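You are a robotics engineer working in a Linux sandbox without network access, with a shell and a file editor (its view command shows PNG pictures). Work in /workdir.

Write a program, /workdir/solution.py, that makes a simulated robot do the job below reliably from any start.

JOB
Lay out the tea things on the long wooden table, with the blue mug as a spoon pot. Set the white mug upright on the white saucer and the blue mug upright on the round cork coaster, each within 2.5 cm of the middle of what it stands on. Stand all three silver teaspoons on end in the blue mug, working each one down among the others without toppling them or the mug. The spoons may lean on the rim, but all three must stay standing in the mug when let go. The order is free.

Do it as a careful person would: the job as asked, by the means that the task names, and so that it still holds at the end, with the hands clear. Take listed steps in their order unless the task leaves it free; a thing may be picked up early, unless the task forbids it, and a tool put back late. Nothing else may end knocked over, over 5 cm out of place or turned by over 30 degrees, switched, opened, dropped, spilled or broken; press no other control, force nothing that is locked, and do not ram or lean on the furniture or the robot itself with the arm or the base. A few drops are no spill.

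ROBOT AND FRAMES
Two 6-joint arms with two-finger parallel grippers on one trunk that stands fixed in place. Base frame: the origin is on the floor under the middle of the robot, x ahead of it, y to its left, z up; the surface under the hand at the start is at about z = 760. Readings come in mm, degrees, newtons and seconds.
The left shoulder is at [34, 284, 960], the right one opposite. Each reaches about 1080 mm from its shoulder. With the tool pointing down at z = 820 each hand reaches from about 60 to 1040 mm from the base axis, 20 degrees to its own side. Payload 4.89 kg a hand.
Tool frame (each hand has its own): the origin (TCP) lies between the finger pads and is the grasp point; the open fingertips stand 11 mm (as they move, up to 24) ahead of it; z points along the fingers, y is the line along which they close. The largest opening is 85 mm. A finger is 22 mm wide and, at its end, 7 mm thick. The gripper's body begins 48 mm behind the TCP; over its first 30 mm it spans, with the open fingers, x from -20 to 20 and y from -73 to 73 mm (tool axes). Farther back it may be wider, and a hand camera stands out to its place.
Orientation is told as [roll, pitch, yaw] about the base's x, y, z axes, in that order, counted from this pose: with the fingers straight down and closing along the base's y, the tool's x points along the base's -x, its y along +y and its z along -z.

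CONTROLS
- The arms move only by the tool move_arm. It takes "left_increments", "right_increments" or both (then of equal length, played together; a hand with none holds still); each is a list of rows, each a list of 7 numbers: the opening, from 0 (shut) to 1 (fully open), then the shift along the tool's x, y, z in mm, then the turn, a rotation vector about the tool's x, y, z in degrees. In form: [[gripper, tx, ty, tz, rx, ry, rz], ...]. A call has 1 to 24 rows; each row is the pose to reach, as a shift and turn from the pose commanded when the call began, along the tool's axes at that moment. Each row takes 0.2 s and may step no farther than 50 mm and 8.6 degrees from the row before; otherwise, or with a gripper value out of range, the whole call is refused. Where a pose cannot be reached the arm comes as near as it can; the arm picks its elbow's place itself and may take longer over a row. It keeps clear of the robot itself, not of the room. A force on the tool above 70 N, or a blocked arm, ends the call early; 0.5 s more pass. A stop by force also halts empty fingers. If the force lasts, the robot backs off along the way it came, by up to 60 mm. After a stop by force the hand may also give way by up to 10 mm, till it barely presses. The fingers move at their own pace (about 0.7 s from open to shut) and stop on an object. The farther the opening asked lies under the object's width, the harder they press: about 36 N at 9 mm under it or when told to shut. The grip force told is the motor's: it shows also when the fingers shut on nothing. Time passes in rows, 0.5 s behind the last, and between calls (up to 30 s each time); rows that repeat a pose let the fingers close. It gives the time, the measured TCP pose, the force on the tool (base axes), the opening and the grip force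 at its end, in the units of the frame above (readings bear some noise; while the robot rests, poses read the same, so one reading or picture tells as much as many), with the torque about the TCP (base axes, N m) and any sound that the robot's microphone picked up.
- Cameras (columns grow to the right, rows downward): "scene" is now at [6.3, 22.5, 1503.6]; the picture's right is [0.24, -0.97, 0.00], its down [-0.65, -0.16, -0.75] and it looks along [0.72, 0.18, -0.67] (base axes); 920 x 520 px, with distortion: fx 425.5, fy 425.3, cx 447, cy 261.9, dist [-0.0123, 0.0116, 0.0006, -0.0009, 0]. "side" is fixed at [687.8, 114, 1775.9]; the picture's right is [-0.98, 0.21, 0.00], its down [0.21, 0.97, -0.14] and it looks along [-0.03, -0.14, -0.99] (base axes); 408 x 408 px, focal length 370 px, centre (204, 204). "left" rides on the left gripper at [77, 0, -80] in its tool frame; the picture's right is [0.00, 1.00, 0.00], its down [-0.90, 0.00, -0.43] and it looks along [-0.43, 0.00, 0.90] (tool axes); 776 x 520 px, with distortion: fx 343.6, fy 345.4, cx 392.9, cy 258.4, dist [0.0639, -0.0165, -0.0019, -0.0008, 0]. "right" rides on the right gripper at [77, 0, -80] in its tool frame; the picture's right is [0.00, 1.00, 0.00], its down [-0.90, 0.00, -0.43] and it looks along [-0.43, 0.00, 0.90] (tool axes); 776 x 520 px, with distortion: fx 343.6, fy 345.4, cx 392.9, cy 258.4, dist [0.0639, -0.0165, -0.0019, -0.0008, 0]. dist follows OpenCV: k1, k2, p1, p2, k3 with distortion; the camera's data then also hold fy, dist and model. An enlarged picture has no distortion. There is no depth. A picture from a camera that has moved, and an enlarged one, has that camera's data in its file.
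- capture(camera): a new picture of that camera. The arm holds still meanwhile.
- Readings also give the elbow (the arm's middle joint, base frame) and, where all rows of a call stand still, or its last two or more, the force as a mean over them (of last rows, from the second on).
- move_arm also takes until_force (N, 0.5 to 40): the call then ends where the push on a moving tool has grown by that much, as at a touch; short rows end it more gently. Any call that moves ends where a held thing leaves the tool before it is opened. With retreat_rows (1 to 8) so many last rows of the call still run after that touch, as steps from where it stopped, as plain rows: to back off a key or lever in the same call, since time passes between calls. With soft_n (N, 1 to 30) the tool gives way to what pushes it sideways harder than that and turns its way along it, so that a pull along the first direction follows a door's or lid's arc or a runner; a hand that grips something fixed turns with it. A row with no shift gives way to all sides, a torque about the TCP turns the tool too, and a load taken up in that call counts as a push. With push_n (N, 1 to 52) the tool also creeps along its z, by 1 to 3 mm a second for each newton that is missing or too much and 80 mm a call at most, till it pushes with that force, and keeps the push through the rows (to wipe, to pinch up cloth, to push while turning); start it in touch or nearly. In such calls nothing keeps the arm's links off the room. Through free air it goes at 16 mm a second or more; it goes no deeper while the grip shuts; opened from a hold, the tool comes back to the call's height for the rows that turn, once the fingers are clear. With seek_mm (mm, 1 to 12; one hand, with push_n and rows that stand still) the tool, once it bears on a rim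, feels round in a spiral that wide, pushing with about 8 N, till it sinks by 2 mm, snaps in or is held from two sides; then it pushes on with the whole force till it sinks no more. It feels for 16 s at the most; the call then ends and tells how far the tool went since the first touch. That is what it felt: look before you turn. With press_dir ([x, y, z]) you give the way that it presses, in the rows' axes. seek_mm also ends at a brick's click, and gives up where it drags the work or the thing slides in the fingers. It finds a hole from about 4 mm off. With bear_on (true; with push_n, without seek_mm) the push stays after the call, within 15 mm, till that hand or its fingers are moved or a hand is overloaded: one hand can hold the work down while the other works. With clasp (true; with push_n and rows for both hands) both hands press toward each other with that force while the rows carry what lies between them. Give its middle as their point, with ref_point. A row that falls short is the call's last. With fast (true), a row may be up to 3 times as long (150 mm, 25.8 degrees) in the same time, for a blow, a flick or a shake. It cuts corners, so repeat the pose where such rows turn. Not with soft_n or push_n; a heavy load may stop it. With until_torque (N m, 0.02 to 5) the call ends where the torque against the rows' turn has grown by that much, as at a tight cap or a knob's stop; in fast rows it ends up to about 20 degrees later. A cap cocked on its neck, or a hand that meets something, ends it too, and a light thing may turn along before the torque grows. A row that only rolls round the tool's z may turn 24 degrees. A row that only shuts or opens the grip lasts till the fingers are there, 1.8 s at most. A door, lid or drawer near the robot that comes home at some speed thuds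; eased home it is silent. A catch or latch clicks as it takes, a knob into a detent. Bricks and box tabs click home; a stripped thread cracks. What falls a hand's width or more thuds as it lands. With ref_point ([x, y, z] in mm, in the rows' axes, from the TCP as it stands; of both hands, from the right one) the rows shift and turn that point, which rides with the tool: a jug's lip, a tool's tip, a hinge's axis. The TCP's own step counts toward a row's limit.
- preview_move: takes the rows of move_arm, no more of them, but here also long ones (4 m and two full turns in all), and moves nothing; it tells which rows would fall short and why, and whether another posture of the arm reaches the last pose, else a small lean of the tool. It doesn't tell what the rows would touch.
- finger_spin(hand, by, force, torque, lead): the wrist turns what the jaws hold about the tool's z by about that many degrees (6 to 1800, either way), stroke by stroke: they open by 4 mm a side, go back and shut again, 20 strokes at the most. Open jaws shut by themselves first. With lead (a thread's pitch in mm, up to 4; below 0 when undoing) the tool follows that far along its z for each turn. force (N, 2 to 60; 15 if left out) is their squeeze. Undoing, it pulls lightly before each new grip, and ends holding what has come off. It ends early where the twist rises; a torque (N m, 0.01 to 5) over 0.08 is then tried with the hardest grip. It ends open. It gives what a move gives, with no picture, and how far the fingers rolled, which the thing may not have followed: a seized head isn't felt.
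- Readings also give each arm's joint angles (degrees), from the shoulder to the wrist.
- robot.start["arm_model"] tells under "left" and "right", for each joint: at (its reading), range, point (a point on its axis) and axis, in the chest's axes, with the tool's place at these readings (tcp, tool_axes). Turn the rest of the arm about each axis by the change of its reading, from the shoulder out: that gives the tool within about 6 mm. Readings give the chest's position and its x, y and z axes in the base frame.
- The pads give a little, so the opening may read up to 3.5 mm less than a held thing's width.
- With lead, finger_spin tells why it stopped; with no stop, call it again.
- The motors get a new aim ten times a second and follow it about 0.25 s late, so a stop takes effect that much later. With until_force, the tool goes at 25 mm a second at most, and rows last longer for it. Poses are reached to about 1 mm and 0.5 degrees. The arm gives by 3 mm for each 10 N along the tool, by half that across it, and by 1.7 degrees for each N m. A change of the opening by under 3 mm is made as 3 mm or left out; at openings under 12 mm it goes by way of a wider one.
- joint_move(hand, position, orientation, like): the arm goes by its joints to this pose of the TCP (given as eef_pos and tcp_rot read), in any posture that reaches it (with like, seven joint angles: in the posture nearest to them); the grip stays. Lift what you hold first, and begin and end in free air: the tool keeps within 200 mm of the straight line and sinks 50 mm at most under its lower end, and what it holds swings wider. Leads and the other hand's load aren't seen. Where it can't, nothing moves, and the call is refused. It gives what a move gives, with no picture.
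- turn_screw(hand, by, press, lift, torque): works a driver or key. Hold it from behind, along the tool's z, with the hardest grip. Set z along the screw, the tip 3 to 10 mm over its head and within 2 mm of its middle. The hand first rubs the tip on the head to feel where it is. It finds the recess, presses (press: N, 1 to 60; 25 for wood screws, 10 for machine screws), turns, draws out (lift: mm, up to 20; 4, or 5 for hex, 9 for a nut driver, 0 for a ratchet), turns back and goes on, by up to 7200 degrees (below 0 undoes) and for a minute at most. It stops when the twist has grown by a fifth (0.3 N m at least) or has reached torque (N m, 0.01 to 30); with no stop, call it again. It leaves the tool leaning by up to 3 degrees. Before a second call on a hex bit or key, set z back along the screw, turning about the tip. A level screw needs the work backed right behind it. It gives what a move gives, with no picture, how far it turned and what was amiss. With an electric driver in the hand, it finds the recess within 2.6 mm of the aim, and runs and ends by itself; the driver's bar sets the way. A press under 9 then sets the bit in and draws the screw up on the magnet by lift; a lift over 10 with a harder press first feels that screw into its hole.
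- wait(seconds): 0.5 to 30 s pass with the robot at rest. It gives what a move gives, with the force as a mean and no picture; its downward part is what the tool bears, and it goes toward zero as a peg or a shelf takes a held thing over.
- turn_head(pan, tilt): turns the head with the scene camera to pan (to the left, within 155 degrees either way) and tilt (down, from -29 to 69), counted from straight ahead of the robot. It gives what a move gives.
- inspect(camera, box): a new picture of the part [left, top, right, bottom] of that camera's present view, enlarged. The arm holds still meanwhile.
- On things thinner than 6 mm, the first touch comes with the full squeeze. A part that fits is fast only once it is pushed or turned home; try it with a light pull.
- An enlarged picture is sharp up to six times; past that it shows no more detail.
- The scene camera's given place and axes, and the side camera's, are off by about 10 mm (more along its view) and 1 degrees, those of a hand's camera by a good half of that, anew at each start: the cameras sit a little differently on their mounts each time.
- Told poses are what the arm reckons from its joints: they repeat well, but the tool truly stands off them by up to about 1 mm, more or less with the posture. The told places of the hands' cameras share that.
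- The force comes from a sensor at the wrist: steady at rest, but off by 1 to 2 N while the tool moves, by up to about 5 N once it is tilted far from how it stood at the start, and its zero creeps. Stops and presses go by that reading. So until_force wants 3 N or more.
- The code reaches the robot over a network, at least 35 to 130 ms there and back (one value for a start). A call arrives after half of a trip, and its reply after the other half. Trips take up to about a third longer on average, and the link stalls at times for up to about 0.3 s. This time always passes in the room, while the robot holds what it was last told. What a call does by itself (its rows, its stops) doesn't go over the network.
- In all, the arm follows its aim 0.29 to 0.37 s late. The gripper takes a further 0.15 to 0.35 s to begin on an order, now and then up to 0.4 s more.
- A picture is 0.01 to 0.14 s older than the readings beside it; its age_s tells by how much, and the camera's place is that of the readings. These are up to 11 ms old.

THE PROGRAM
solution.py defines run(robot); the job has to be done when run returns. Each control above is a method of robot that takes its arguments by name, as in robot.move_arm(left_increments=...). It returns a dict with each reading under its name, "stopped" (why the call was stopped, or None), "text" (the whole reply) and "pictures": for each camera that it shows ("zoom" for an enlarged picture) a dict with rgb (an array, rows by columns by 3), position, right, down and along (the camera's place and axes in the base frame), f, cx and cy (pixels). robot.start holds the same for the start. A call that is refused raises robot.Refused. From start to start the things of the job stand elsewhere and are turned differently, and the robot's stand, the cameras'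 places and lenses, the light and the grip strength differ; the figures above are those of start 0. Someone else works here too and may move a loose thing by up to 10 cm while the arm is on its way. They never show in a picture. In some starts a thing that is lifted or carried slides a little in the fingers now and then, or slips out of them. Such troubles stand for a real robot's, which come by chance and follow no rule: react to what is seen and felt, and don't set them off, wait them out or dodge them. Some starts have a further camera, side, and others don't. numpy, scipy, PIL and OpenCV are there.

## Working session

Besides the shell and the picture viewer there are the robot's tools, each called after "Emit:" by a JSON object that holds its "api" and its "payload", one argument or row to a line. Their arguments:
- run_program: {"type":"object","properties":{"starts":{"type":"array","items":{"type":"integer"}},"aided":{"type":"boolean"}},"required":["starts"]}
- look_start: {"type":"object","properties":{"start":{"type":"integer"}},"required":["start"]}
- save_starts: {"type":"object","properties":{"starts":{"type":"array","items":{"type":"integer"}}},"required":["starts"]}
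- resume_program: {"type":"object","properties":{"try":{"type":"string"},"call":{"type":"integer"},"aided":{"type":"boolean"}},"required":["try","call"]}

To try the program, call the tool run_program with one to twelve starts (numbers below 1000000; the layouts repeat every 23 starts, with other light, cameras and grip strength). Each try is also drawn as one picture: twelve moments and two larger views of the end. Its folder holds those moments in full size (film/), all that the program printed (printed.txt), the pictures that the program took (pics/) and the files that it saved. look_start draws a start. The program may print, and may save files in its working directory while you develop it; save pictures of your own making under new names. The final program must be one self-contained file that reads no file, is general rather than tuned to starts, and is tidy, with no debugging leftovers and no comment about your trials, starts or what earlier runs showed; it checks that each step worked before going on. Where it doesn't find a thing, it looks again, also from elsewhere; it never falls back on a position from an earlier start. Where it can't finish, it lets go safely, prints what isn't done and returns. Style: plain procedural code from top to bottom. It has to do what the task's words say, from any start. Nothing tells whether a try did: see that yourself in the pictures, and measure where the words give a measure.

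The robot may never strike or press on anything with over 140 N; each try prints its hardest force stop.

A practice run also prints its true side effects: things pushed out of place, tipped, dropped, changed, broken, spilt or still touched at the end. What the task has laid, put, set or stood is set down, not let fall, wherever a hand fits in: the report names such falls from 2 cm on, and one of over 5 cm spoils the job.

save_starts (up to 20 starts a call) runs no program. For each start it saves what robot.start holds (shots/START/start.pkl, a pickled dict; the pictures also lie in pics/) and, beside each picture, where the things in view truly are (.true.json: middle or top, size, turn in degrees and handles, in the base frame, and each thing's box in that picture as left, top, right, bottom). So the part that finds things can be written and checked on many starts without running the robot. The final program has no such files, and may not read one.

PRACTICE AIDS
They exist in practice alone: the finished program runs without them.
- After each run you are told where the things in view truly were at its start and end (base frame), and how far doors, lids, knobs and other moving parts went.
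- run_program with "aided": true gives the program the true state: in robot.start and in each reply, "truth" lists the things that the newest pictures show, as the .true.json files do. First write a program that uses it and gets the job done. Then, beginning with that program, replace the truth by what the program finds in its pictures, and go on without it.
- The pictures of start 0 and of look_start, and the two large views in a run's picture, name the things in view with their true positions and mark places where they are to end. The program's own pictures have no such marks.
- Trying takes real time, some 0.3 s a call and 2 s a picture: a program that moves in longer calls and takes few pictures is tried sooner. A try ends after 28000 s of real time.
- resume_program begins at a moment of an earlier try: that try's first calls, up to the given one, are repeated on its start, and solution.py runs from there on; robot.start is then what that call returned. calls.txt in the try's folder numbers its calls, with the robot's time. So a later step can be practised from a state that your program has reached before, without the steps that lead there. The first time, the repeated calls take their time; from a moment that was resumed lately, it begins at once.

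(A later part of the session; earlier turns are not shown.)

```bash
cd /workdir; cat src/a_kin.py src/b_vis.py
```

```text
"""Lay out the tea things: each mug on its stand, three teaspoons on end in the blue mug.

Lengths are in mm and angles in degrees, in the robot's base frame.
"""
import cv2
import numpy as np
from scipy import ndimage
from scipy.optimize import least_squares
from scipy.spatial.distance import cdist
from scipy.spatial.transform import Rotation, Slerp

TABLE = 760.0
UP = np.array([0.0, 0.0, 1.0])
TOOL_DOWN = np.diag([-1.0, 1.0, -1.0])
HANDS = ("left", "right")
OTHER = {"left": "right", "right": "left"}
MIRROR = {"left": np.array([1.0, -1.0, 1.0]), "right": np.ones(3)}

# The right arm; the left one is its mirror image.
ARM_BASE = np.array([60.0, -420.0, 960.0])
UPPER_ARM, FOREARM, WRIST_SIDE, WRIST_LINK, TOOL_LENGTH = 425.0, 392.0, 134.0, 100.0, 242.0
JOINT_LOW = np.array([-75.0, -60.0, 14.0, -55.0, 25.0, -171.0])
JOINT_HIGH = np.array([100.0, 105.0, 156.0, 255.0, 155.0, 171.0])
PLINTH_FRONT, PLINTH_TOP, MAST, MAST_RADIUS = 175.0, 795.0, np.array([-60.0, 0.0, 0.0]), 60.0
FULL_OPEN = 85.0
CAMERA_PLACE = np.array([77.0, 0.0, -80.0])

MUG_RADIUS, MUG_HEIGHT, MUG_FLOOR, MUG_WALL = 39.0, 95.0, 7.0, 3.5
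STAND_TOP = TABLE + 6.0
STAND_OF = {"blue mug": "coaster", "white mug": "saucer"}
SPOON_HALF = 70.0

state = {}                                  # the robot's newest readings
opening = {hand: FULL_OPEN for hand in HANDS}
mount_error = {camera: np.zeros(6) for camera in ("scene",) + HANDS}
room = {}                                   # maps of the table and of the clutter on it
things = {}                                 # the middle of the foot of each mug and stand
handles = {}                                # the bearing of each mug's handle
lying, standing = [], []                    # origin and axes of the spoons on the table and in the mug
random = np.random.default_rng(0)


# ---------------------------------------------------------------- geometry

def turn(axis, degrees):
    """Rotation matrices about a base axis, for one angle or an array of them."""
    degrees = np.asarray(degrees, float)
    vectors = degrees.reshape(-1, 1) * np.eye(3)["xyz".index(axis)]
    return Rotation.from_rotvec(vectors, degrees=True).as_matrix().reshape(degrees.shape + (3, 3))


def tool_axes(yaw, tilt=0.0, roll=0.0):
    """Fingers down, leaning by tilt toward the heading yaw; the camera is on the side behind."""
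    return turn("z", yaw) @ turn("y", np.negative(tilt)) @ turn("x", roll) @ TOOL_DOWN


def heading(degrees):
    a = np.radians(degrees)
    return np.stack([np.cos(a), np.sin(a), np.zeros_like(a)], -1)


def bearing(vector):
    return np.degrees(np.arctan2(vector[..., 1], vector[..., 0]))


def wrap(degrees):
    return (np.asarray(degrees) + 180.0) % 360.0 - 180.0


def flat_distance(a, b):
    return np.linalg.norm((np.asarray(a) - b)[..., :2], axis=-1)


def unit(vectors):
    return vectors / np.linalg.norm(vectors, axis=-1, keepdims=True)


def at_height(point, z):
    return np.array([point[0], point[1], z], float)


def apply(matrices, vectors):
    return (matrices @ np.asarray(vectors, float)[..., None])[..., 0]


def inverse_kinematics(hand, p, axes):
    """Elbow-up joint angles for tool poses. Out of reach, the elbow angle is zero."""
    m = MIRROR[hand]
    tx, tz = axes[..., 0] * m, axes[..., 2] * m
    wrist = p * m - TOOL_LENGTH * tz - ARM_BASE
    radius = np.hypot(wrist[..., 0], wrist[..., 1])
    pan = np.arctan2(wrist[..., 1], wrist[..., 0]) - np.arcsin(np.minimum(WRIST_SIDE / radius, 1))
    u = heading(np.degrees(pan))
    swivel = np.arccos(np.clip((tz * np.cross(UP, u)).sum(-1), -1, 1))
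    pitch = np.arctan2(-(tz * u).sum(-1), -tz[..., 2])
    w = np.cos(pitch)[..., None] * u - np.sin(pitch)[..., None] * UP
    end = wrist - WRIST_LINK * w
    out, high = (end * u).sum(-1), end[..., 2]
    cosine = (out ** 2 + high ** 2 - UPPER_ARM ** 2 - FOREARM ** 2) / (2 * UPPER_ARM * FOREARM)
    elbow = np.arccos(np.clip(cosine, -1, 1))
    lift = np.arctan2(out, high) - np.arctan2(FOREARM * np.sin(elbow), UPPER_ARM + FOREARM * np.cos(elbow))
    roll = np.arctan2(-(tx * np.cross(tz, w)).sum(-1), -(tx * w).sum(-1))
    return np.degrees(np.stack([pan, lift, elbow, lift + elbow - pitch, swivel, roll], -1))


def forward_kinematics(hand, q):
    """Tool position, tool axes and the middles of the spheres that cover the arm's links."""
    pan, lift, elbow, bend, swivel, roll = np.moveaxis(np.radians(q)[..., None], -2, 0)
    u = heading(np.degrees(pan[..., 0]))
    v = np.cross(UP, u)
    pitch = lift + elbow - bend
    w = np.cos(pitch) * u - np.sin(pitch) * UP
    tz = np.cos(swivel) * v - np.sin(swivel) * (np.cos(pitch) * UP + np.sin(pitch) * u)
    tx = -np.cos(roll) * w - np.sin(roll) * np.cross(tz, w)
    upper = UPPER_ARM * (np.sin(lift) * u + np.cos(lift) * UP)
    fore = FOREARM * (np.sin(lift + elbow) * u + np.cos(lift + elbow) * UP)
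    end = ARM_BASE + upper + fore
    wrist = end + WRIST_SIDE * v + WRIST_LINK * w
    links = [ARM_BASE + t * upper + 138 * v for t in np.linspace(0, 1, 8)]
    links += [ARM_BASE + upper + side * v for side in (-5, 70, 155)]
    links += [end - t * fore + 7 * v for t in np.linspace(0.12, 0.88, 7)]
    links += [end + side * v for side in (-10, 35, 85, WRIST_SIDE)]
    links += [wrist - back * w for back in (125, 50)] + [wrist + ahead * tz for ahead in (-25, 20, 60)]
    m = MIRROR[hand]
    tx, tz = tx * m, tz * m
    axes = np.stack([tx, np.cross(tz, tx), tz], -1)
    return wrist * m + TOOL_LENGTH * tz, axes, np.stack(links, -2) * m


LINK_RADII = np.array([62.0] * 8 + [68.0] * 3 + [50.0] * 7 + [48.0] * 9)
PAD_SPHERES, FINGER_SPHERES = 16, 41


def gripper_spheres(width):
    """Rows of x, y, z and radius in the tool frame: pads, fingers, body, then the camera."""
    y = width / 2
    reach = np.sqrt(57.2 ** 2 - (y - 5.5) ** 2) - 43.7
    pad = [(x, y + 3.5, z + reach, 5) for x in (-7, 7) for z in (7, 0, -7, -14)]
    link = [(x, y + 4 + t * (9 - y), (1 - t) * (reach - 31) - 76 * t, 7.5) for x in (-13, 13) for t in (0, 0.17, 0.34)]
    finger = [(0, y + 10, reach - 21, 16), (0, y + 17, reach - 33, 17), (0, y / 2 + 36, reach / 2 - 47, 17),
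              (0, 50 + y / 6, -62, 18), (0, y / 2 + 14, -48, 21), (0, 22, -75, 26)]
    both = [(x, side * y, z, r) for part in (pad, link, finger) for x, y, z, r in part for side in (-1, 1)]
    body = [(0, 0, -72, 30), (0, 0, -108, 41), (0, 0, -145, 42), (-48, 0, -83, 23), (-48, 0, -105, 23),
            (55, 0, -105, 15), (83, 0, -91, 24)]
    return np.array(both + body, float)


def placed(spheres, origin, axes):
    """Spheres given in a thing's own frame, in the base frame; origin and axes may be arrays of poses."""
    middles = origin[..., None, :] + spheres[:, :3] @ np.swapaxes(axes, -1, -2)
    return np.concatenate([middles, np.broadcast_to(spheres[:, 3:], middles.shape[:-1] + (1,))], -1)


def arm_spheres(hand, q, width):
    """The spheres of the gripper, followed by those of the arm's links."""
    p, axes, links = forward_kinematics(hand, q)
    links = np.concatenate([links, np.broadcast_to(LINK_RADII[:, None], links.shape[:-1] + (1,))], -1)
    return np.concatenate([placed(gripper_spheres(width), p, axes), links], -2)


def within_limits(q):
    return ((q > JOINT_LOW) & (q < JOINT_HIGH)).all(-1)


def tool_pose(hand):
    axes = Rotation.from_euler("xyz", state[hand + "_tcp_rot"], degrees=True).as_matrix() @ TOOL_DOWN
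    return np.array(state[hand + "_eef_pos"], float), axes


def joints(hand):
    return np.delete(np.array(state[hand + "_joint angles"], float), 2)


def grip_width(hand):
    return state[hand + "_gripper_width"]


def note(reply):
    state.update(reply)
    return reply


# ---------------------------------------------------------------- pictures

def camera_frame(view, error=None):
    """Position and axes (right, down, along) of a view's camera, corrected for its mount."""
    error = mount_error[view["camera"]] if error is None else error
    told = np.column_stack([view["right"], view["down"], view["along"]])
    return view["position"] + told @ error[:3], told @ Rotation.from_rotvec(error[3:], degrees=True).as_matrix()


def project(view, points):
    """Pixel columns and rows of points; those behind or far beside the camera fall outside."""
    eye, axes = camera_frame(view)
    local = (np.asarray(points, float) - eye) @ axes
    depth = np.maximum(local[..., 2], 1.0)
    x, y = local[..., 0] / depth, local[..., 1] / depth
    k1, k2, p1, p2, k3 = view.get("dist", np.zeros(5))
    r2 = np.minimum(x * x + y * y, 2.2)
    gain = 1 + r2 * (k1 + r2 * (k2 + r2 * k3)) + np.clip(2 * p1 * y + 2 * p2 * x, -0.05, 0.05)
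    column = view["f"] * (x * gain + p2 * r2)
    row = view.get("fy", view["f"]) * (y * gain + p1 * r2)
    ahead = local[..., 2] > 1
    return (np.where(ahead, np.clip(column + view["cx"], -4e3, 4e3), -4e3).astype(np.float32),
            np.where(ahead, np.clip(row + view["cy"], -4e3, 4e3), -4e3).astype(np.float32))


def sample(view, points, *layers):
    """The named layers of a view at the places where the points show."""
    columns, rows = project(view, points)
    shape = columns.shape
    grid = columns.reshape(-1, shape[-1]), rows.reshape(-1, shape[-1])
    return [cv2.remap(view[layer], *grid, cv2.INTER_LINEAR).reshape(shape) for layer in layers]


def blank_out(view, points):
    """Mark the outline of these points as telling nothing about what lies behind."""
    outline = np.column_stack(project(view, points))
    outline = outline[outline[:, 0] > -4e3]
    if len(outline) > 2:
        cv2.fillConvexPoly(view["seen"], cv2.convexHull(outline.round().astype(np.int32)), 0.0)


def ramp(values, zero, one):
    return np.clip((values - zero) / (one - zero), 0, 1).astype(np.float32)


def plane_grid(centre, half, step, z):
    """Points of a level rectangle, indexed by x and then y."""
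    x, y = (c + step * np.arange(-(h // step), h // step + 1) for c, h in zip(centre[:2], np.broadcast_to(half, 2)))
    return np.stack(np.broadcast_arrays(x[:, None], y[None, :], float(z)), -1)


BALL = np.array([(x, y, z) for x in (-1, 0, 1) for y in (-1, 0, 1) for z in (-1, 0, 1) if (x, y, z) != (0, 0, 0)], float)
BALL /= np.linalg.norm(BALL, axis=1, keepdims=True)
AREA_MIDDLE, AREA_HALF = np.array([660.0, 0.0, TABLE]), np.array([480.0, 720.0])
WOOD_TINT = np.array([0.48, 0.35])          # log(red / green), log(green / blue), counted from grey
colour_reference = {}


def log_chroma(rgb):
    level = np.log(rgb.astype(np.float32) + 6)
    return np.stack([level[..., 0] - level[..., 1], level[..., 1] - level[..., 2]], -1)


def learn_colours(camera, pictures):
    """How the table's wood and grey things look to this camera."""
    on_table, anywhere = [], []
    for picture in pictures:
        rgb = cv2.blur(picture["rgb"], (3, 3))
        columns, rows = project(picture, plane_grid(AREA_MIDDLE, (220, 350), 8, TABLE))
        inside = (columns > 0) & (columns < rgb.shape[1]) & (rows > 0) & (rows < 0.63 * rgb.shape[0])
        on_table.append(rgb[rows[inside].astype(int), columns[inside].astype(int)])
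        anywhere.append(rgb[::4, ::4].reshape(-1, 3))
    on_table, anywhere = log_chroma(np.concatenate(on_table)), np.concatenate(anywhere)
    anywhere = log_chroma(anywhere[(anywhere.max(1) > 70) & (anywhere.max(1) < 245)])
    wood = np.median(on_table[on_table.sum(1) > np.percentile(on_table.sum(1), 25)], 0)
    grey = wood - WOOD_TINT
    for radius in (0.3, 0.2, 0.15):
        near = anywhere[np.linalg.norm(anywhere - grey, axis=1) < radius]
        grey = np.median(near, 0) if len(near) > 50 else grey
    colour_reference[camera] = grey, wood - grey


def make_view(picture):
    """A picture with its colour layers and a mask of what the robot itself doesn't hide."""
    view = dict(picture)
    grey, wood = colour_reference[view["camera"]]
    rgb = cv2.GaussianBlur(picture["rgb"].astype(np.float32), (0, 0), 0.6)
    chroma = log_chroma(rgb) - grey
    brown = (chroma @ wood / (wood @ wood)).astype(np.float32)
    yellow = (chroma @ np.array([-wood[1], wood[0]]) / (wood @ wood)).astype(np.float32)
    view["light"] = np.sqrt(rgb[..., 1] * 255)
    view["brown"] = brown
    view["wood"] = ramp(brown, 0.45, 0.65) * ramp(np.abs(yellow), 0.3, 0.2)
    view["cork"] = ramp(brown, 0.25, 0.4) * ramp(yellow, 0.08, 0.2)
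    view["blue"] = ramp(brown, -0.25, -0.5)
    view["white"] = ramp(np.hypot(brown, yellow), 0.5, 0.3) * ramp(rgb[..., 1], 20, 45)
    view["metal"] = ramp(brown, 0.9, 0.15)
    view["yellow"] = ramp(yellow, 0.6, 1.0) * ramp(brown, 0.4, 0.7)
    strongest = rgb.max(-1)
    view["dark"] = ramp(strongest / np.percentile(strongest[view["wood"] >= view["wood"].max()], 60), 0.55, 0.4)
    mask_robot(view)
    return view


def mask_robot(view):
    view["seen"] = np.ones(view["rgb"].shape[:2], np.float32)
    for sphere in view["robot"]:
        blank_out(view, sphere[:3] + (1.08 * sphere[3] + 3.5) * BALL)


def sharpness(view, points):
    """Pixels per square mm of table at these points."""
    eye = camera_frame(view)[0]
    distance = np.linalg.norm(points - eye, axis=-1)
    return view["f"] ** 2 * max(eye[2] - TABLE, 1) / distance ** 3


# ---------------------------------------------------------------- round things

# Height of the outline over the foot, its edges (radius, brighter outward or inward), colour inside.
ROUND = {"mug": (MUG_HEIGHT, ((39.5, -1), (35.5, 0.6)), "white"),
         "glass": (92.0, ((40.5, 0.7), (37.0, -0.7)), "seen"),
         "saucer": (19.0, ((75.0, -1),), "white"),
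         "coaster": (5.0, ((49.8, -1),), "cork")}


def correlate(image, kernel):
    return cv2.filter2D(image, -1, kernel.astype(np.float32), borderType=cv2.BORDER_CONSTANT)


def outline_match(view, kind, centre, half, step, foot):
    """For each place of a grid, how well the round thing's outline fits, and how much of it shows."""
    height, edges, colour = ROUND[kind]
    outer = edges[0][0]
    margin = int(outer / step) + 4
    grid = plane_grid(centre, np.add(half, margin * step), step, foot + height)
    light, seen, inside = sample(view, grid, "light", "seen", colour)
    light = cv2.GaussianBlur(light, (0, 0), max(0.6, 0.8 / step))
    seen = cv2.erode(seen, np.ones((5, 5)))
    gx, gy = np.gradient(light, step)
    norm = seen / np.sqrt(gx ** 2 + gy ** 2 + 16)
    offsets = plane_grid((0, 0), margin * step, step, 0)
    r = np.maximum(np.linalg.norm(offsets, axis=-1), 1e-6)
    rings = [np.exp(-0.5 * ((r - radius) / (0.6 * step + 0.4)) ** 2) for radius, _ in edges]
    kernel = sum(weight * ring / ring.sum() for ring, (_, weight) in zip(rings, edges))
    fit = correlate(gx * norm, kernel * offsets[..., 0] / r) + correlate(gy * norm, kernel * offsets[..., 1] / r)
    shown = correlate(seen, rings[0] / rings[0].sum())
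    disc = (r < outer - 3) / (r < outer - 3).sum()
    filled = correlate(inside * seen, disc) / np.maximum(correlate(seen, disc), 0.02)
    core = (slice(margin, -margin),) * 2
    return grid[core], (fit * ramp(filled, 0.3, 0.75))[core], shown[core]


def round_candidates(views, kind, centre, half, foot=TABLE, slack=3.0, count=1):
< truncated lines 337-417 >
...sum())
    return float(np.mean(shares)) if shares else 0.5


HANDLE_LOOP = np.array([(56, 79), (64, 77), (70, 69), (72, 59), (70, 48), (65, 38), (57, 29)], float)


def handle_bearing(views, name, foot):
    angles = np.arange(-180.0, 180.0, 3.0)
    points = foot + heading(angles)[:, None] * HANDLE_LOOP[:, :1] + HANDLE_LOOP[:, 1:] * UP
    share = colour_share(views, points, name.split()[0])
    return float(angles[ndimage.gaussian_filter1d(share, 1.5, mode="wrap").argmax()])


# ---------------------------------------------------------------- spoons

def resting(place, yaw, face_down):
    """Origin and axes of a spoon on the table. Its x points to the bowl, its z out of the bowl's hollow."""
    if face_down:
        return at_height(place, TABLE + 15.1), turn("z", yaw) @ turn("y", 4.2) @ turn("x", 180)
    return at_height(place, TABLE), turn("z", yaw)


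def handle_point(x):
    """The middle of a spoon's handle, in the spoon's own frame."""
    return np.stack(np.broadcast_arrays(x, 0.0, np.interp(x, [-45, 15], [1.3, 12.6])), -1)


def spoon_shape(grow):
    """A spoon's outline in its own frame, widened by grow."""
    along = np.arange(-64.0, 18.0, 4.0)
    width = np.interp(along, [-45, 15], [4.2, 1.9]) + grow
    height = np.interp(along, [-45, 15], [2.0, 13.0])
    handle = [np.column_stack([along, side * np.maximum(width, 0), height]) for side in (-1, 1)]
    end = heading(np.linspace(120, 240, 7)) * (4.2 + grow) + [-65.8, 0, 2]
    bowl = heading(np.linspace(-150, 150, 30)) * [22.5 + grow, 14 + grow, 0] + [47.5, 0, 10.5]
    return np.concatenate(handle + [end, end, bowl])


def metal_map(views, centre, half):
    """The views blended on the table's plane: where it isn't wood, and where any view reaches."""
    grid = plane_grid(centre, half, 1.5, TABLE + 7)
    total, weight = 0.0, 0.0
    for view in views:
        metal, seen = sample(view, grid, "metal", "seen")
        seen = seen * np.minimum(sharpness(view, grid), 0.6)
        total, weight = total + metal * seen, weight + seen
    return grid, np.where(weight > 0.01, total / np.maximum(weight, 0.01), 0.3).astype(np.float32)


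def spoon_candidates(views, centre, half, count):
    """The best places and headings for a lying spoon, with their scores."""
    grid, metal = metal_map(views, centre, np.add(half, 90))
    offsets = plane_grid((0, 0), 84, 1.5, 0)
    best, best_yaw = np.full(metal.shape, -1.0), np.zeros(metal.shape)
    for yaw in np.arange(-180.0, 180.0, 4.0):
        x, y = offsets @ heading(yaw), offsets @ heading(yaw + 90)
        oval = np.hypot((x - 47.5) / 22.5, y / 14)
        shaft = (x > -66) & (x < 15)
        parts = (shaft & (np.abs(y) < 2.2), shaft & (np.abs(y - 10) < 2.5), shaft & (np.abs(y + 10) < 2.5),
                 oval < 0.85, (oval > 1.25) & (oval < 1.55) & (x > 25), np.hypot(x + 78, y) < 4)
        handle, one_side, other_side, bowl, around, behind = (correlate(metal, part / part.sum()) for part in parts)
        slim, full = handle - np.maximum(one_side, other_side), bowl - around
        score = 0.5 * np.minimum(slim, full) + 0.2 * (slim + full) + 0.1 * (handle - behind)
        best_yaw[score > best] = yaw
        best = np.maximum(best, score)
    best[(np.abs(grid[..., :2] - centre[:2]) > half).any(-1)] = -1
    found = []
    for _ in range(count):
        peak = np.unravel_index(best.argmax(), best.shape)
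        place, yaw = at_height(grid[peak], TABLE), best_yaw[peak]
        found.append((place, yaw, float(best[peak])))
        x, y = (grid - place) @ heading(yaw), (grid - place) @ heading(yaw + 90)
        best[(np.abs(x) < 80) & (np.abs(y) < 14) | (np.hypot(x, y) < 25)] = -1
        same_bowl = flat_distance(grid + 47.5 * heading(best_yaw), place + 47.5 * heading(yaw)) < 20
        best[same_bowl] = -1
    return found


def fit_spoon(views, place, yaw, face_down):
    """The exact pose of a lying spoon near a guess, and the contrast along its outline."""
    origin, frame = resting(np.zeros(3), 0, face_down)
    inner, outer = (origin - TABLE * UP + spoon_shape(grow) @ frame.T for grow in (-1.8, 2.2))
    steps = np.array([(a, b, c) for a in range(-3, 4) for b in range(-3, 4) for c in range(-3, 4)], float)
    place = at_height(place, TABLE)
    for size in (2.0, 0.8, 0.3):
        places = place + size * (steps[:, :1] * heading(yaw) + steps[:, 1:2] * heading(yaw + 90))
        yaws = yaw + size * steps[:, 2]
        back = np.swapaxes(turn("z", yaws), 1, 2)
        total, weight = 0.0, 0.0
        for view in views:
            metal_in, seen_in = sample(view, places[:, None] + inner @ back, "metal", "seen")
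            metal_out, seen_out = sample(view, places[:, None] + outer @ back, "metal", "seen")
            seen = seen_in * seen_out * min(sharpness(view, place), 2.0)
            total, weight = total + ((metal_in - metal_out) * seen).sum(1), weight + seen.sum(1)
        contrast = total / max(weight.max(), 1.0)
        place, yaw = places[contrast.argmax()], yaws[contrast.argmax()]
    return resting(place, yaw, face_down), float(contrast.max())


# A spoon's sections along its x: the height of their widest line, their half width, and their depth under that line.
HANDLE_SECTIONS = np.array([(x, handle_point(x)[2], np.interp(x, [-45, 15], [4.2, 1.9]), 1.3) for x in range(-67, 14, 5)])
BOWL_SECTIONS = np.array([(47 - 22 * x, 9 + 1.4 * x, 13.8 * y, 7.5 * y) for x, y, _ in heading(np.linspace(25, 170, 11))])
SPOON_SECTIONS = np.concatenate([HANDLE_SECTIONS, BOWL_SECTIONS])
SPOON_TIP, SPOON_REST = np.array([70.0, 0.0, 8.0]), np.array([-22.0, 0.0, 5.5])


def leaning_spoon(tip, rest, hollow):
    """Origin and axes of spoons by their tips, a point on their handles, and the way their hollows face."""
    along = unit(tip - rest)
    across = unit(np.cross(hollow, along))
    chord = SPOON_TIP - SPOON_REST
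    axes = np.stack([along, across, np.cross(along, across)], -1) @ turn("y", np.degrees(np.arctan2(chord[2], chord[0])))
    return tip - axes @ SPOON_TIP, axes


def edge_view(view):
    """A view, lined up on the blue mug's rim, with its edges as complex numbers of twice their direction."""
    mug = things["blue mug"]
    place, score, shown = fit_round([view], "mug", mug, 5)
    scale = view["f"] / np.linalg.norm(view["position"] - mug - MUG_HEIGHT * UP)
    level = cv2.GaussianBlur(np.sqrt(view["rgb"] * np.float32(255)), (0, 0), max(0.7, 0.3 * scale))
    down, right = (slope * scale for slope in np.gradient(level, axis=(0, 1)))
    edges = ((right + 1j * down) ** 2).sum(-1)
    return dict(view, position=view["position"] + (mug - place) * (score > 0.5 and shown > 0.5), scale=scale,
                edges=edges / (np.abs(edges) + 15 ** 2), seen=view["seen"].copy())


def outline_scores(view, origins, frames, sections, demand):
    """By how much the edges along the outlines of spoons in these poses exceed the demand."""
    eye, rim = camera_frame(view)[0], things["blue mug"] + MUG_HEIGHT * UP
    x, z, width, depth = sections.T
    line = origins[:, None] + np.column_stack([x, 0 * x, z]) @ np.swapaxes(frames, 1, 2)
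    through = line + (eye - line) * ((rim[2] - line[..., 2]) / (eye[2] - line[..., 2]))[..., None]
    shown = (line[..., 2] > rim[2]) | (flat_distance(through, rim) < MUG_RADIUS - 5)
    across = np.cross(unit(origins - eye), frames[..., 0])
    total = 0.0
    for side in (unit(across), -unit(across)):
        y, z = ((side * frames[..., axis]).sum(-1, keepdims=True) for axis in (1, 2))
        outline = line + np.hypot(y * width, z * np.where(z < 0, depth, 1.3))[..., None] * side[:, None]
        columns, rows = project(view, outline)
        way = np.gradient(columns + 1j * rows, axis=1) ** 2
        real, imaginary, seen = sample(view, outline, "real", "imaginary", "seen")
        fit = -(real * way.real + imaginary * way.imag) / (np.abs(way) + 1e-6)
        total = total + ((np.minimum(fit, 0.7) - demand) * seen * shown).mean(1) / 2
    return total * np.linalg.norm(across, axis=-1)


def best_outline(views, poses_of, rows, spread, sections):
    """The spoon that best fits the edges, found from rough to fine, and its score.

    poses_of turns rows of numbers into spoons; spread tells how far each number varies for a mm of blur.
    """
    for blur, keep, demand in ((2.5, 150, 0.15), (1.6, 60, 0.2), (1.0, 25, 0.25), (0.6, 10, 0.3), (0.6, 4, 0.3)):
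        for view in views:
            for layer, part in (("real", view["edges"].real), ("imaginary", view["edges"].imag)):
                view[layer] = cv2.GaussianBlur(np.float32(part * view["seen"]), (0, 0), blur * view["scale"])
        origins, frames = poses_of(rows)
        scores = sum(outline_scores(view, origins, frames, sections, demand) for view in views)
        noise = random.normal(0, blur * np.array(spread), (1500, len(spread))) * np.linspace(0, 1.3, 1500)[:, None]
        rows = rows[scores.argsort()[-keep:]][np.arange(1500) % keep] + noise
    return (origins[scores.argmax()], frames[scores.argmax()]), float(scores.max())


def standing_poses(rows):
    """Spoons in the blue mug, for rows of: the tip's place on its floor, the handle's at its rim, the hollow's heading."""
    tip, rest = (np.column_stack([part / np.maximum(flat_distance(part, 0)[:, None] / limit, 1), np.full(len(rows), z)])
                 for part, limit, z in ((rows[:, :2], 31, MUG_FLOOR), (rows[:, 2:4], 35, MUG_HEIGHT)))
    return leaning_spoon(things["blue mug"] + tip, things["blue mug"] + rest, heading(rows[:, 4]))


def find_standing(views, most):
    """The spoons that stand in the blue mug. Each one found is masked, so that it isn't counted twice."""
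    views, found = [edge_view(view) for view in views], []
    while len(found) < most:
        rows = random.uniform(-1, 1, (12000, 5)) * [30, 30, 40, 40, 180]
        spoon, score = best_outline(views, standing_poses, rows, [4, 4, 1, 1, 20], HANDLE_SECTIONS)
        debug("stands", spoon[0] + spoon[1] @ SPOON_TIP - things["blue mug"], spoon[0] + spoon[1] @ SPOON_REST - things["blue mug"], score)
        if score < 0.1 + 0.01 * len(views):
            break
        found.append(spoon)
        shells = np.array([[x, 0, z] + BALL * [4.5, width + 1.7, 3] for x, z, width, _ in HANDLE_SECTIONS])
        for view in views:
            for piece in np.concatenate([shells[:-1], shells[1:]], 1):
                blank_out(view, spoon[0] + piece @ spoon[1].T)
    return found


def fit_held(views, expected, tool, roll):
    """The pose and score of a held spoon that has rolled by this much, and may have slid and swung between the pads."""
    origin, frame = expected
    pivot = origin + frame @ handle_point((tool[0] - origin) @ frame[:, 0])
    rolled = Rotation.from_rotvec(roll * frame @ unit(handle_point(15) - handle_point(-45)), degrees=True)

    def poses_of(rows):
        turned = (Rotation.from_rotvec(rows[:, 3:] * tool[1][:, 1], degrees=True) * rolled).as_matrix()
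        return pivot + turned @ (origin - pivot) + rows[:, :3].clip(-12, 12) * [1, 0.15, 0.5] @ tool[1].T, turned @ frame

    rows = random.normal(0, [4, 4, 4, 10], (3000, 4))
    return best_outline([edge_view(view) for view in views], poses_of, rows, [1.5, 2, 1.5, 1], SPOON_SECTIONS)


# ---------------------------------------------------------------- what stands in the way

CELL = 8.0
CELLS = plane_grid(AREA_MIDDLE, AREA_HALF, CELL, TABLE)


def carve_heights(views):
    """The table's outline and an upper bound on the height of what stands on it.

    A point in the air is free once bare wood has been seen through it.
    """
    for view in views:
        view["bare"] = cv2.erode(view["wood"] * (1 - view["dark"]), np.ones((2, 2))) * view["seen"]
    votes = sum(sample(view, CELLS, "bare")[0] > 0.6 for view in views)
    parts, _ = ndimage.label(ndimage.binary_opening(votes >= 2, iterations=2))
    largest = parts == np.bincount(parts[parts > 0]).argmax()
    corners = cv2.boxPoints(cv2.minAreaRect(np.argwhere(largest)[:, ::-1].astype(np.float32)))
    table = cv2.fillConvexPoly(np.zeros(votes.shape, np.uint8), corners.round().astype(np.int32), 1) > 0
    heights, rising = np.zeros(votes.shape), ndimage.binary_erosion(table, iterations=2)
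    for height in np.arange(CELL, 248, CELL):
        rising &= sum(sample(view, CELLS + height * UP, "bare")[0] > 0.6 for view in views) == 0
        heights[rising] = height
    return table, heights


def find_upright(views, colour, height, radius):
    """The best place for a thing whose section at that height is a disc of one colour, and its score."""
    grid = plane_grid(AREA_MIDDLE, AREA_HALF, 4.0, TABLE + height)
    layers = [sample(view, grid, colour, "seen") for view in views]
    share = sum(value * seen for value, seen in layers) / np.maximum(sum(seen for _, seen in layers), 2.0)
    r = np.linalg.norm(plane_grid((0, 0), radius + 16, 4.0, 0), axis=-1)
    disc, ring = r <= radius, (r > radius + 2) & (r <= radius + 16)
    score = correlate(share, disc / disc.sum() - 0.5 * ring / ring.sum())
    best = np.unravel_index(score.argmax(), score.shape)
    return at_height(grid[best], TABLE), float(score[best])


def map_room(views):
    """Map the table and the clutter on it: everything but the things of the job."""
    table, heights = carve_heights(views)
    for name, foot in things.items():
        heights[flat_distance(CELLS, foot) < (62 if name != "saucer" else 84)] = 0
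        if name in handles:
            heights[flat_distance(CELLS, foot + 60 * heading(handles[name])) < 28] = 0
    for spheres in (placed(SPOON_SPHERES, *spoon) for spoon in lying):
        heights[(cdist(CELLS.reshape(-1, 3)[:, :2], spheres[:, :2]).min(1) < 16).reshape(heights.shape)] = 0
    heights = ndimage.grey_opening(heights, size=(2, 2))
    # Shiny and clear things let the wood show, so they are put in by their known shapes.
    kettle, bottle = find_upright(views, "dark", 5, 93), find_upright(views, "yellow", 210, 14)
    glass = round_candidates(views, "glass", AREA_MIDDLE, AREA_HALF)[0]
    for (foot, score), outline in ((kettle, ((94, 20), (82, 216), (35, 240))), (bottle, ((36, 165), (20, 218))),
                                   (glass, ((43, 94),))):
        for radius, height in outline if score > 0.27 else ():
            heights = np.maximum(heights, height * (flat_distance(CELLS, foot) <= radius))
    solid = heights[..., None] >= np.maximum(CELL * np.arange(46), 1)
    room["distance"] = ndimage.distance_transform_edt(~solid) * CELL - CELL / 2
    room["bare"] = ndimage.distance_transform_edt(heights == 0) * CELL
    room["inside"] = ndimage.distance_transform_edt(table) * CELL
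    room["ends"] = CELLS[table][:, 1].min() + 20, CELLS[table][:, 1].max() - 20
    room["heights"] = heights


def map_value(cells, points):
    index = np.rint((points[..., :2] - CELLS[0, 0, :2]) / CELL).astype(int)
    return cells[np.clip(index[..., 0], 0, cells.shape[0] - 1), np.clip(index[..., 1], 0, cells.shape[1] - 1)]
```

```bash
cd /workdir; cat src/c_plan.py
```

```text
# ---------------------------------------------------------------- clearance

NO_SPHERES = np.zeros((0, 4))
STAND_SIZE = {"saucer": (76.0, 20.0), "coaster": (51.0, 6.0)}
SPOON_SPHERES = np.array([(*handle_point(x), 4) for x in range(-66, 30, 8)]
                         + [(x, y, 8, 6.5) for x, y in ((36, -5), (36, 5), (47, -8), (47, 8), (58, -5), (58, 5), (64, 0))])
MUG_SPHERES = np.array([(0, 0, 40, 40), (0, 0, 60, 40)]
                       + [(*(28 * heading(a))[:2], z, 12) for a in range(0, 360, 45) for z in (10, 85)]
                       + [(r, 0, z, 9) for r, z in HANDLE_LOOP], float)


def sphere_gap(spheres, others):
    flat = spheres.reshape(-1, 4)
    gap = np.full(len(flat), 1e3)
    for first in range(0, len(others), 16):
        some = others[first:first + 16]
        gap = np.minimum(gap, (cdist(some[:, :3], flat[:, :3]) - some[:, 3:]).min(0))
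    return gap.reshape(spheres.shape[:-1]) - spheres[..., 3]


def spoon_spheres(spoons):
    return np.concatenate([NO_SPHERES] + [placed(SPOON_SPHERES, *spoon) for spoon in spoons])


def clearance(spheres, others=NO_SPHERES, skip=None):
    """The gap of each sphere to the clutter, the table's ends, the trunk, the mugs and stands, and the other spheres."""
    points = spheres[..., :3]
    index = np.moveaxis((points - CELLS[0, 0]) / CELL, -1, 0)
    gap = ndimage.map_coordinates(room["distance"], index, order=1, mode="nearest")
    gap = np.minimum(gap, np.minimum(points[..., 1] - room["ends"][0], room["ends"][1] - points[..., 1]))
    gap = np.minimum(gap, np.maximum(points[..., 0] - PLINTH_FRONT, points[..., 2] - PLINTH_TOP))
    gap = np.minimum(gap, flat_distance(points, MAST) - MAST_RADIUS)
    for name, foot in things.items():
        if name == skip:
            continue
        r, z = flat_distance(points, foot), points[..., 2] - foot[2]
        if name in STAND_OF:
            aside, above = np.abs(r - MUG_RADIUS + MUG_WALL / 2) - MUG_WALL / 2, z - MUG_HEIGHT
            others = np.concatenate([others, placed(MUG_SPHERES[-len(HANDLE_LOOP):], foot, turn("z", handles[name]))])
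        else:
            aside, above = r - STAND_SIZE[name][0], z - STAND_SIZE[name][1]
        gap = np.minimum(gap, np.hypot(np.maximum(aside, 0), np.maximum(above, 0)))
    return np.minimum(gap - spheres[..., 3], sphere_gap(spheres, others))


def arm_clearance(hand, q, width, others=NO_SPHERES, skip=None):
    """The smallest gap of the pads and that of the rest of the arm; the pads may come down to the table."""
    spheres = arm_spheres(hand, q, width)
    gap = clearance(spheres, others, skip)
    rest = np.minimum(gap, spheres[..., 2] - spheres[..., 3] - TABLE)[..., PAD_SPHERES:].min(-1)
    return gap[..., :PAD_SPHERES].min(-1), np.where(within_limits(q), rest, -100.0)


def arm_hull(hand, q):
    """Fewer and somewhat larger spheres round an arm, for the other arm to keep away from."""
    fingers = np.array([(0, y, z, 38) for y in (-45, 0, 45) for z in (-5, -55)], float)
    p, axes, _ = forward_kinematics(hand, q)
    body = arm_spheres(hand, q, FULL_OPEN)[..., -len(LINK_RADII) - 6:, :]
    return np.concatenate([placed(fingers, p, axes), body], -2).reshape(-1, 4)


def reachable(q):
    """Whether the arm can pass through each list of postures without a jump."""
    return within_limits(q).all(-1) & (np.abs(np.diff(q, axis=-2)) < 75).all((-1, -2))


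def risk(gap, margin):
    """A cost that is small beyond the margin and grows fast within it."""
    return np.exp(np.minimum(-3 * gap / margin, 12))


def exposure(points):
    """How bad it would be if a load fell from these points: high up, over clutter or near the edge."""
    return (points[..., 2] - TABLE) / 100 + 2 * risk(map_value(room["bare"], points) + 15, 70) + \
        6 * risk(map_value(room["inside"], points) + 15, 90)


def free_spot(near, radius, others):
    """A bare place on the table that both arms reach well."""
    grid = plane_grid(AREA_MIDDLE, (260, 260), 10, TABLE).reshape(-1, 3)
    gap = clearance(np.column_stack([grid + 10 * UP, np.zeros(len(grid))]), others)
    gap = np.minimum(gap, np.minimum(map_value(room["bare"], grid), map_value(room["inside"], grid)))
    reach = np.maximum(*(flat_distance(grid, ARM_BASE * MIRROR[hand]) for hand in HANDS))
    cost = 30 * risk(gap - radius, 40) + flat_distance(grid, near) / 200 + np.maximum(reach - 780, 0) / 20
    return grid[cost.argmin()]


# ---------------------------------------------------------------- planning

def plan_route(hand, goal, load):
    """Postures between which the arm goes to the goal; load holds the spheres of what the hand carries."""
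    start, count = joints(hand), 260
    noise = random.normal([0, -7, 0, 0, 0, 0], [12, 9, 14, 14, 12, 10], (count, 2, 6))
    noise[..., 3] += noise[..., 1] + noise[..., 2]
    noise[::2, 1] = noise[::2, 0]
    noise *= np.linspace(0, 1.6, count)[:, None, None]
    vias = start + np.sort(random.uniform(0, 1, (count, 2, 1)), 1) * (goal - start) + noise
    corners = np.concatenate([np.tile(start, (count, 1, 1)), np.clip(vias, JOINT_LOW + 1, JOINT_HIGH - 1),
                              np.tile(goal, (count, 1, 1))], 1)
    share = np.linspace(0, 1, 14)[:, None]
    q = (corners[:, :-1, None] * (1 - share) + corners[:, 1:, None] * share).reshape(count, -1, 6)
    others = np.concatenate([arm_hull(OTHER[hand], joints(OTHER[hand])), spoon_spheres(standing)])
    spheres = arm_spheres(hand, q, max(opening[hand], grip_width(hand)))
    p, axes, _ = forward_kinematics(hand, q)
    spheres = np.concatenate([spheres, placed(load, p, axes)], -2)
    gap = np.minimum(clearance(spheres, others), spheres[..., 2] - spheres[..., 3] - TABLE).min(-1)
    travel = np.linalg.norm(np.diff(spheres[..., :3], axis=1), axis=-1).max(-1)
    toll = 1 + 40 * risk(gap, 40) + (3 * exposure(spheres[..., -1, :3]) if len(load) else 0)
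    cost = (travel * (toll[:, 1:] + toll[:, :-1])).sum(1)
    cost[gap.min(1) < min(gap[0, 0] - 3, gap[0, -1] - 3, 15)] = np.inf
    return corners[cost.argmin()] if np.isfinite(cost.min()) else None


def plan_view(hand, point, busy, side=None):
    """A posture from which the hand's camera sees the point, clear of the other arm's postures in busy."""
    count = 2500
    axes = tool_axes(random.uniform(-180, 180, count), random.uniform(-25, 50, count), random.uniform(-25, 25, count))
    sight = apply(axes, np.column_stack([random.uniform(-0.4, -0.1, count), random.uniform(-0.4, 0.4, count), np.ones(count)]))
    eye = point - sight * random.uniform(230, 520, (count, 1))
    q = inverse_kinematics(hand, eye - axes @ CAMERA_PLACE, axes)
    keep = within_limits(q) & (eye[:, 2] - point[2] > 0.7 * flat_distance(eye, point))
    q, eye = q[keep], eye[keep]
    if not len(q):
        return None
    others = np.concatenate([arm_hull(OTHER[hand], busy), spoon_spheres(standing)])
    gap = np.minimum(*arm_clearance(hand, q, FULL_OPEN, others))
    line = point + np.linspace(0.2, 0.9, 10)[:, None] * (eye - point)[:, None]
    line = np.concatenate([line, np.zeros(line.shape[:2] + (1,))], -1)
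    blocked = risk(clearance(line, arm_spheres(OTHER[hand], busy[-1], 30)).min(1), 60)
    cost = 20 * risk(gap, 60) + 10 * blocked + np.linalg.norm(eye - point, axis=1) / 120
    cost += np.abs(q - joints(hand)).max(1) / 300
    if side is not None:
        cost += 3 * (1 - unit(eye - point) @ side)
    cost[gap < 30] = np.inf
    return q[cost.argmin()] if np.isfinite(cost.min()) else None


PINCH_OPEN, PINCH_HOVER = 34.0, 65.0


def rim_pinches(count):
    """Tool poses, in the frame of a mug, with one finger inside its wall and one outside."""
    yaw = random.uniform(-180, 180, count)
    axes = tool_axes(yaw, random.uniform(-45, 45, count))
    wall = (MUG_RADIUS - MUG_WALL / 2) * heading(yaw + random.choice([-90, 90], count))
    depth = np.interp(-axes[:, 2, 2], [0.8, 0.96], [9, 16])
    return wall + (MUG_HEIGHT - depth[:, None]) * UP - 12 * axes[..., 2], axes


def plan_mug(name, target, hands, held=None):
    """How to take a mug by its rim and carry it, low and upright, to the target.

    With held, the tool's pose in the mug's frame, the mug is in the hand already.
    """
    count, start, best = 5000, things[name], None
    share = np.linspace(0, 1, 9)
    spoons = spoon_spheres(lying if name == "blue mug" else lying + standing)
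    for hand in hands:
        offset, grip = rim_pinches(count) if held is None else (np.tile(held[0], (count, 1)), np.tile(held[1], (count, 1, 1)))
        spin, bow = random.uniform(-1, 1, (2, count, 1)) * np.array([130, 110])[:, None, None]
        lift = random.choice([28, 28, 28, 45, 70, 120], (count, 1))
        feet = start + share[:, None] * (target - start)
        feet = feet + (bow * np.sin(np.pi * share))[..., None] * heading(bearing(target - start) + 90)
        feet[..., 2] = TABLE + np.maximum(lift, 22 + stand_height(feet))
        feet = np.concatenate([np.tile(start, (count, 1, 1)), feet, np.tile(target, (count, 1, 1))], 1)
        frames = turn("z", handles[name] + spin * np.r_[0, share, 1])
        p, axes = feet + apply(frames, offset[:, None]), frames @ grip[:, None]
        q = inverse_kinematics(hand, p, axes)
        q_ends = inverse_kinematics(hand, p[:, [0, -1]] + PINCH_HOVER * UP, axes[:, [0, -1]])
        keep = np.flatnonzero(reachable(q) & within_limits(q_ends).all(1))[:900]
        if not len(keep):
            continue
        feet, frames, p, axes, q, q_ends = (part[keep] for part in (feet, frames, p, axes, q, q_ends))
        coming = np.linspace(q[:, 0], q_ends[:, 0], 4, axis=1)
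        own = [gap.min(1) for gap in arm_clearance(hand, coming, PINCH_OPEN, spoon_spheres(standing))]
        arm = np.minimum(*arm_clearance(hand, np.concatenate([q, q_ends], 1), PINCH_OPEN, spoons, name)).min(1)
        mug = clearance(placed(MUG_SPHERES, feet[:, 2:-1], frames[:, 2:-1]), spoons, name).min((1, 2))
        cost = 10 * (risk(np.minimum(*own), 8) * (held is None) + risk(arm, 35) + risk(mug, 15))
        cost += 2 * exposure(feet[:, 2:-2]).mean(1) + np.abs(spin[keep, 0]) / 150 + np.abs(bow[keep, 0]) / 200
        cost += (axes[:, 0, 2, 2] + 1) * 5 + 3 * risk(q[..., 2].min(1) - JOINT_LOW[2], 25)
        if name == "blue mug":
            cost += np.abs(wrap(bearing(frames[:, -1, :, 0]) - bearing(target))) / 150
        cost[(arm < 8) | (mug < 2) | ((np.minimum(*own) < 1) & (held is None))] = np.inf
        i = cost.argmin()
        if np.isfinite(cost[i]) and (best is None or cost[i] < best["cost"]):
            best = dict(cost=cost[i], hand=hand, target=target, p=p[i], axes=axes[i], q=q[i], hover=q_ends[i, 0],
                        held=(offset[keep[i]], grip[keep[i]]), handle=bearing(frames[i, -1, :, 0]),
                        gaps=(own[0][i], own[1][i], arm[i], mug[i]))
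    return best


def stand_height(points):
    """The height over the table of the rim of a stand that a mug at these points comes near."""
    return np.max([height * ramp(flat_distance(points, things[name]) - radius - MUG_RADIUS, 90, 30)
                   for name, (radius, height) in STAND_SIZE.items()], axis=0)


SPOON_OPEN, SPOON_HOVER, SPOON_RISE, RELEASE_OPEN = 24.0, 85.0, 102.0, 16.0


def face_down(spoon):
    return spoon[1][2, 2] < 0


def spoon_grips(spoon, from_end, yaw, tilt, roll):
    """Tool poses round a lying spoon's handle with the fingertips on the table, and how deep they hold it."""
    origin, frame = spoon
    axes = tool_axes(bearing(frame[:, 0]) + yaw, tilt, roll)
    point = origin + handle_point(from_end - SPOON_HALF) @ frame.T
    slopes = np.abs(axes[..., 2, :])
    depth = (point[..., 2] - TABLE - slopes[..., :2] @ [11, SPOON_OPEN / 2 + 7]) / slopes[..., 2]
    return point - (24 - depth)[..., None] * axes[..., 2], axes, depth


def in_frame(pose, p, axes):
    """A pose, told in the frame of another."""
    return (p - pose[0]) @ pose[1], pose[1].T @ axes


def out_of_frame(pose, p, axes):
    return pose[0] + apply(pose[1], p), pose[1] @ axes


def pick_cost(hand, p, axes, others):
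    """The cost of coming down to these tool poses at the table, and the postures on the way."""
    heights = np.array([SPOON_HOVER, 35.0, 0.0])[:, None] * UP
    q = inverse_kinematics(hand, p[..., None, :] + heights, np.repeat(axes[..., None, :, :], 3, -3))
    pads, rest = (gap.min(-1) for gap in arm_clearance(hand, q, SPOON_OPEN, others))
    cost = 4 * (risk(pads, 12) + risk(rest, 15) + risk(q[..., 2].min(-1) - JOINT_LOW[2], 15))
    return np.where((pads < 0) | (rest < 2), np.inf, cost), q


def other_spoons(spoon):
    return spoon_spheres([other for other in lying + standing if other is not spoon])


def plan_shift(spoon):
    """How to take a spoon that lies awkwardly by its neck and lay it down at a handier place."""
    count, best, others = 1500, None, other_spoons(spoon)
    target = free_spot(spoon[0], 95, others)
    for hand in HANDS:
        shape = random.uniform([55, -40, -25], [84, 40, 25], (count, 3)) if not face_down(spoon) else \
            random.uniform([15, -40, -25], [55, 40, 25], (count, 3))
        p, axes, depth = spoon_grips(spoon, shape[:, 0], random.choice([0, 180], count), shape[:, 1], shape[:, 2])
        spin = random.uniform(-90, 90, count)
        laid = target + apply(turn("z", spin), p - at_height(spoon[0], TABLE)), turn("z", spin) @ axes
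        (taking, q), (laying, q_laid) = pick_cost(hand, p, axes, others), pick_cost(hand, *laid, others)
        cost = taking + laying + 6 * risk(depth, 10) + np.abs(shape[:, 1:]) @ [0.02, 0.08] + np.abs(spin) / 100
        i = cost.argmin()
        if np.isfinite(cost[i]) and (best is None or cost[i] < best["cost"]):
            best = dict(cost=cost[i], hand=hand, spoon=spoon, grip=in_frame(spoon, p[i], axes[i]), q=q[i], q_laid=q_laid[i],
                        target=target, yaw=bearing(spoon[1][:, 0]) + spin[i], gaps=(*shape[i], depth[i], spin[i]))
    return best


def chosen_spoons(grip, choices):
    """The poses in the blue mug for rows of: the hand's heading, then seen along it the places of the
    spoon's tip and of its handle at the rim, and the tip's height over the floor."""
    ahead, aside = heading(choices[:, 0]), heading(choices[:, 0] + 90)
    base = things["blue mug"] + choices[:, 5:] * UP
    tip = base + MUG_FLOOR * UP + choices[:, 1:2] * ahead + choices[:, 2:3] * aside
    rest = base + MUG_HEIGHT * UP + choices[:, 3:4] * ahead + choices[:, 4:5] * aside
    return leaning_spoon(tip, rest, heading(choices[:, 0] - np.degrees(np.arctan2(*grip[1][1:, 2]))))


def insertion_cost(hand, grip, choices):
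    """The cost of each way to stand a spoon in the mug, and the postures from above it to the way out."""
    mug, (origins, frames) = things["blue mug"], chosen_spoons(grip, choices)
    p, axes = out_of_frame((origins, frames), *grip)
    rises = np.array([SPOON_RISE, 60, 40, 25, 12, 0])[:, None] * UP
    path = np.concatenate([p[:, None] + rises, np.moveaxis(way_out(p, axes), 0, 1)], 1)
    q = inverse_kinematics(hand, path, np.repeat(axes[:, None], path.shape[1], 1))
    earlier = spoon_spheres(standing)
    pads, rest = (gap.min(1) for gap in arm_clearance(hand, q, RELEASE_OPEN, np.concatenate([earlier, spoon_spheres(lying)])))
    spoon = placed(SPOON_SPHERES, origins[:, None] + np.linspace(90, 0, 10)[:, None] * UP, frames[:, None])
    among = sphere_gap(spoon, earlier).min((1, 2))
    wall = MUG_RADIUS - MUG_WALL - (flat_distance(spoon[:, -1, -7:, :3], mug) + spoon[:, -1, -7:, 3]).max(1)
    tip, handle, short = choices[:, 1:3], choices[:, 3:5], choices[:, 5]
    lean = handle - tip
    cost = 6 * (risk(pads, 6) + risk(rest, 5) + risk(wall, 6)) + 2 * risk(among, 10)
    cost += 2 * risk(q[..., 2].min(1) - JOINT_LOW[2], 15) + short / 4 + np.maximum(short - 11, 0)
    # Let go, it is to sink away from the hand onto a free part of the rim. The bowls stand one before the other.
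    cost += risk(lean[:, 0] - np.abs(lean[:, 1]) - 8, 12) + np.abs(np.linalg.norm(handle, axis=1) - 30) / 15
    cost += np.abs(tip[:, 0] - (7, -6, -17)[min(len(standing), 2)]) / 3 + np.abs(tip[:, 1]) / 20
    sunk = origins + frames @ SPOON_REST
    sunk = sunk - unit(frames[..., 0] * [1, 1, 0]) * (33 - flat_distance(sunk, mug))[:, None]
    for origin, frame in standing:
        cost += 1.5 * risk(flat_distance(sunk, origin + frame @ SPOON_REST), 20)
    if not standing:
        cost += np.abs(wrap(choices[:, 0] - bearing(mug - ARM_BASE * MIRROR[hand]))) / 60 + np.abs(handle[:, 1]) / 20
    cost += 100.0 * ((pads < 0) | (rest < 1) | ~reachable(q))
    insertion_cost.gaps = np.column_stack([pads, rest, among, wall])
    return cost, q


def way_out(p, axes):
    """The tool's places as it leaves a spoon in the mug: back and up, then straight up."""
    back = p - 30 * axes[..., 2] + 15 * UP
    return np.stack([back, back + 70 * UP])


def plan_insertion(hand, grip, guess=None):
    """Where a spoon in this grip goes down in the blue mug with the most room."""
    low, high = np.array([-400, -22, -16, -5, -28, 0]), np.array([400, 16, 16, 30, 28, 14])
    choices = random.uniform(low, high, (700, 6))
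    choices[:, 0] = bearing(things["blue mug"] - ARM_BASE * MIRROR[hand]) + random.uniform(-130, 130, len(choices))
    if guess is not None:
        choices = guess + random.normal(0, [5, 3, 3, 3, 3, 2], (200, 6))
    for spread, keep in ((1.0, 25), (0.7, 12), (0.4, 6), (0.2, 3)):
        choices = np.clip(choices, low, high)
        best = choices[insertion_cost(hand, grip, choices)[0].argsort()[:keep]]
        nudge = random.normal(0, spread * np.array([12, 5, 4, 6, 6, 4]), (200, 6))
        choices = np.concatenate([best, np.clip(best[random.integers(keep, size=200)] + nudge, low, high)])
    cost, q = insertion_cost(hand, grip, choices)
    i = cost.argmin()
    spoon = tuple(part[i] for part in chosen_spoons(grip, choices))
    return dict(cost=cost[i], q=q[i], spoon=spoon, choice=choices[i], gaps=np.r_[insertion_cost.gaps[i], choices[i]]) if cost[i] < 100 else None


def plan_spoon():
    """The spoon that is best taken next: by which hand, in which grip, and how it goes into the mug."""
    best = None
    for hand in HANDS:
        for yaw in (0, 180):
            picks = []
            for spoon in lying:
                p, axes, _ = spoon_grips(spoon, 32 if face_down(spoon) else 43, yaw, 0, 0)
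                picks.append((*pick_cost(hand, p, axes, other_spoons(spoon)), spoon, in_frame(spoon, p, axes)))
            cost, q, spoon, grip = min(picks, key=lambda pick: pick[0])
            insertion = plan_insertion(hand, grip) if np.isfinite(cost) else None
            if insertion is not None and (best is None or cost + insertion["cost"] < best["cost"]):
                best = dict(cost=cost + insertion["cost"], hand=hand, spoon=spoon, grip=grip, q=q, insertion=insertion)
    return best
```

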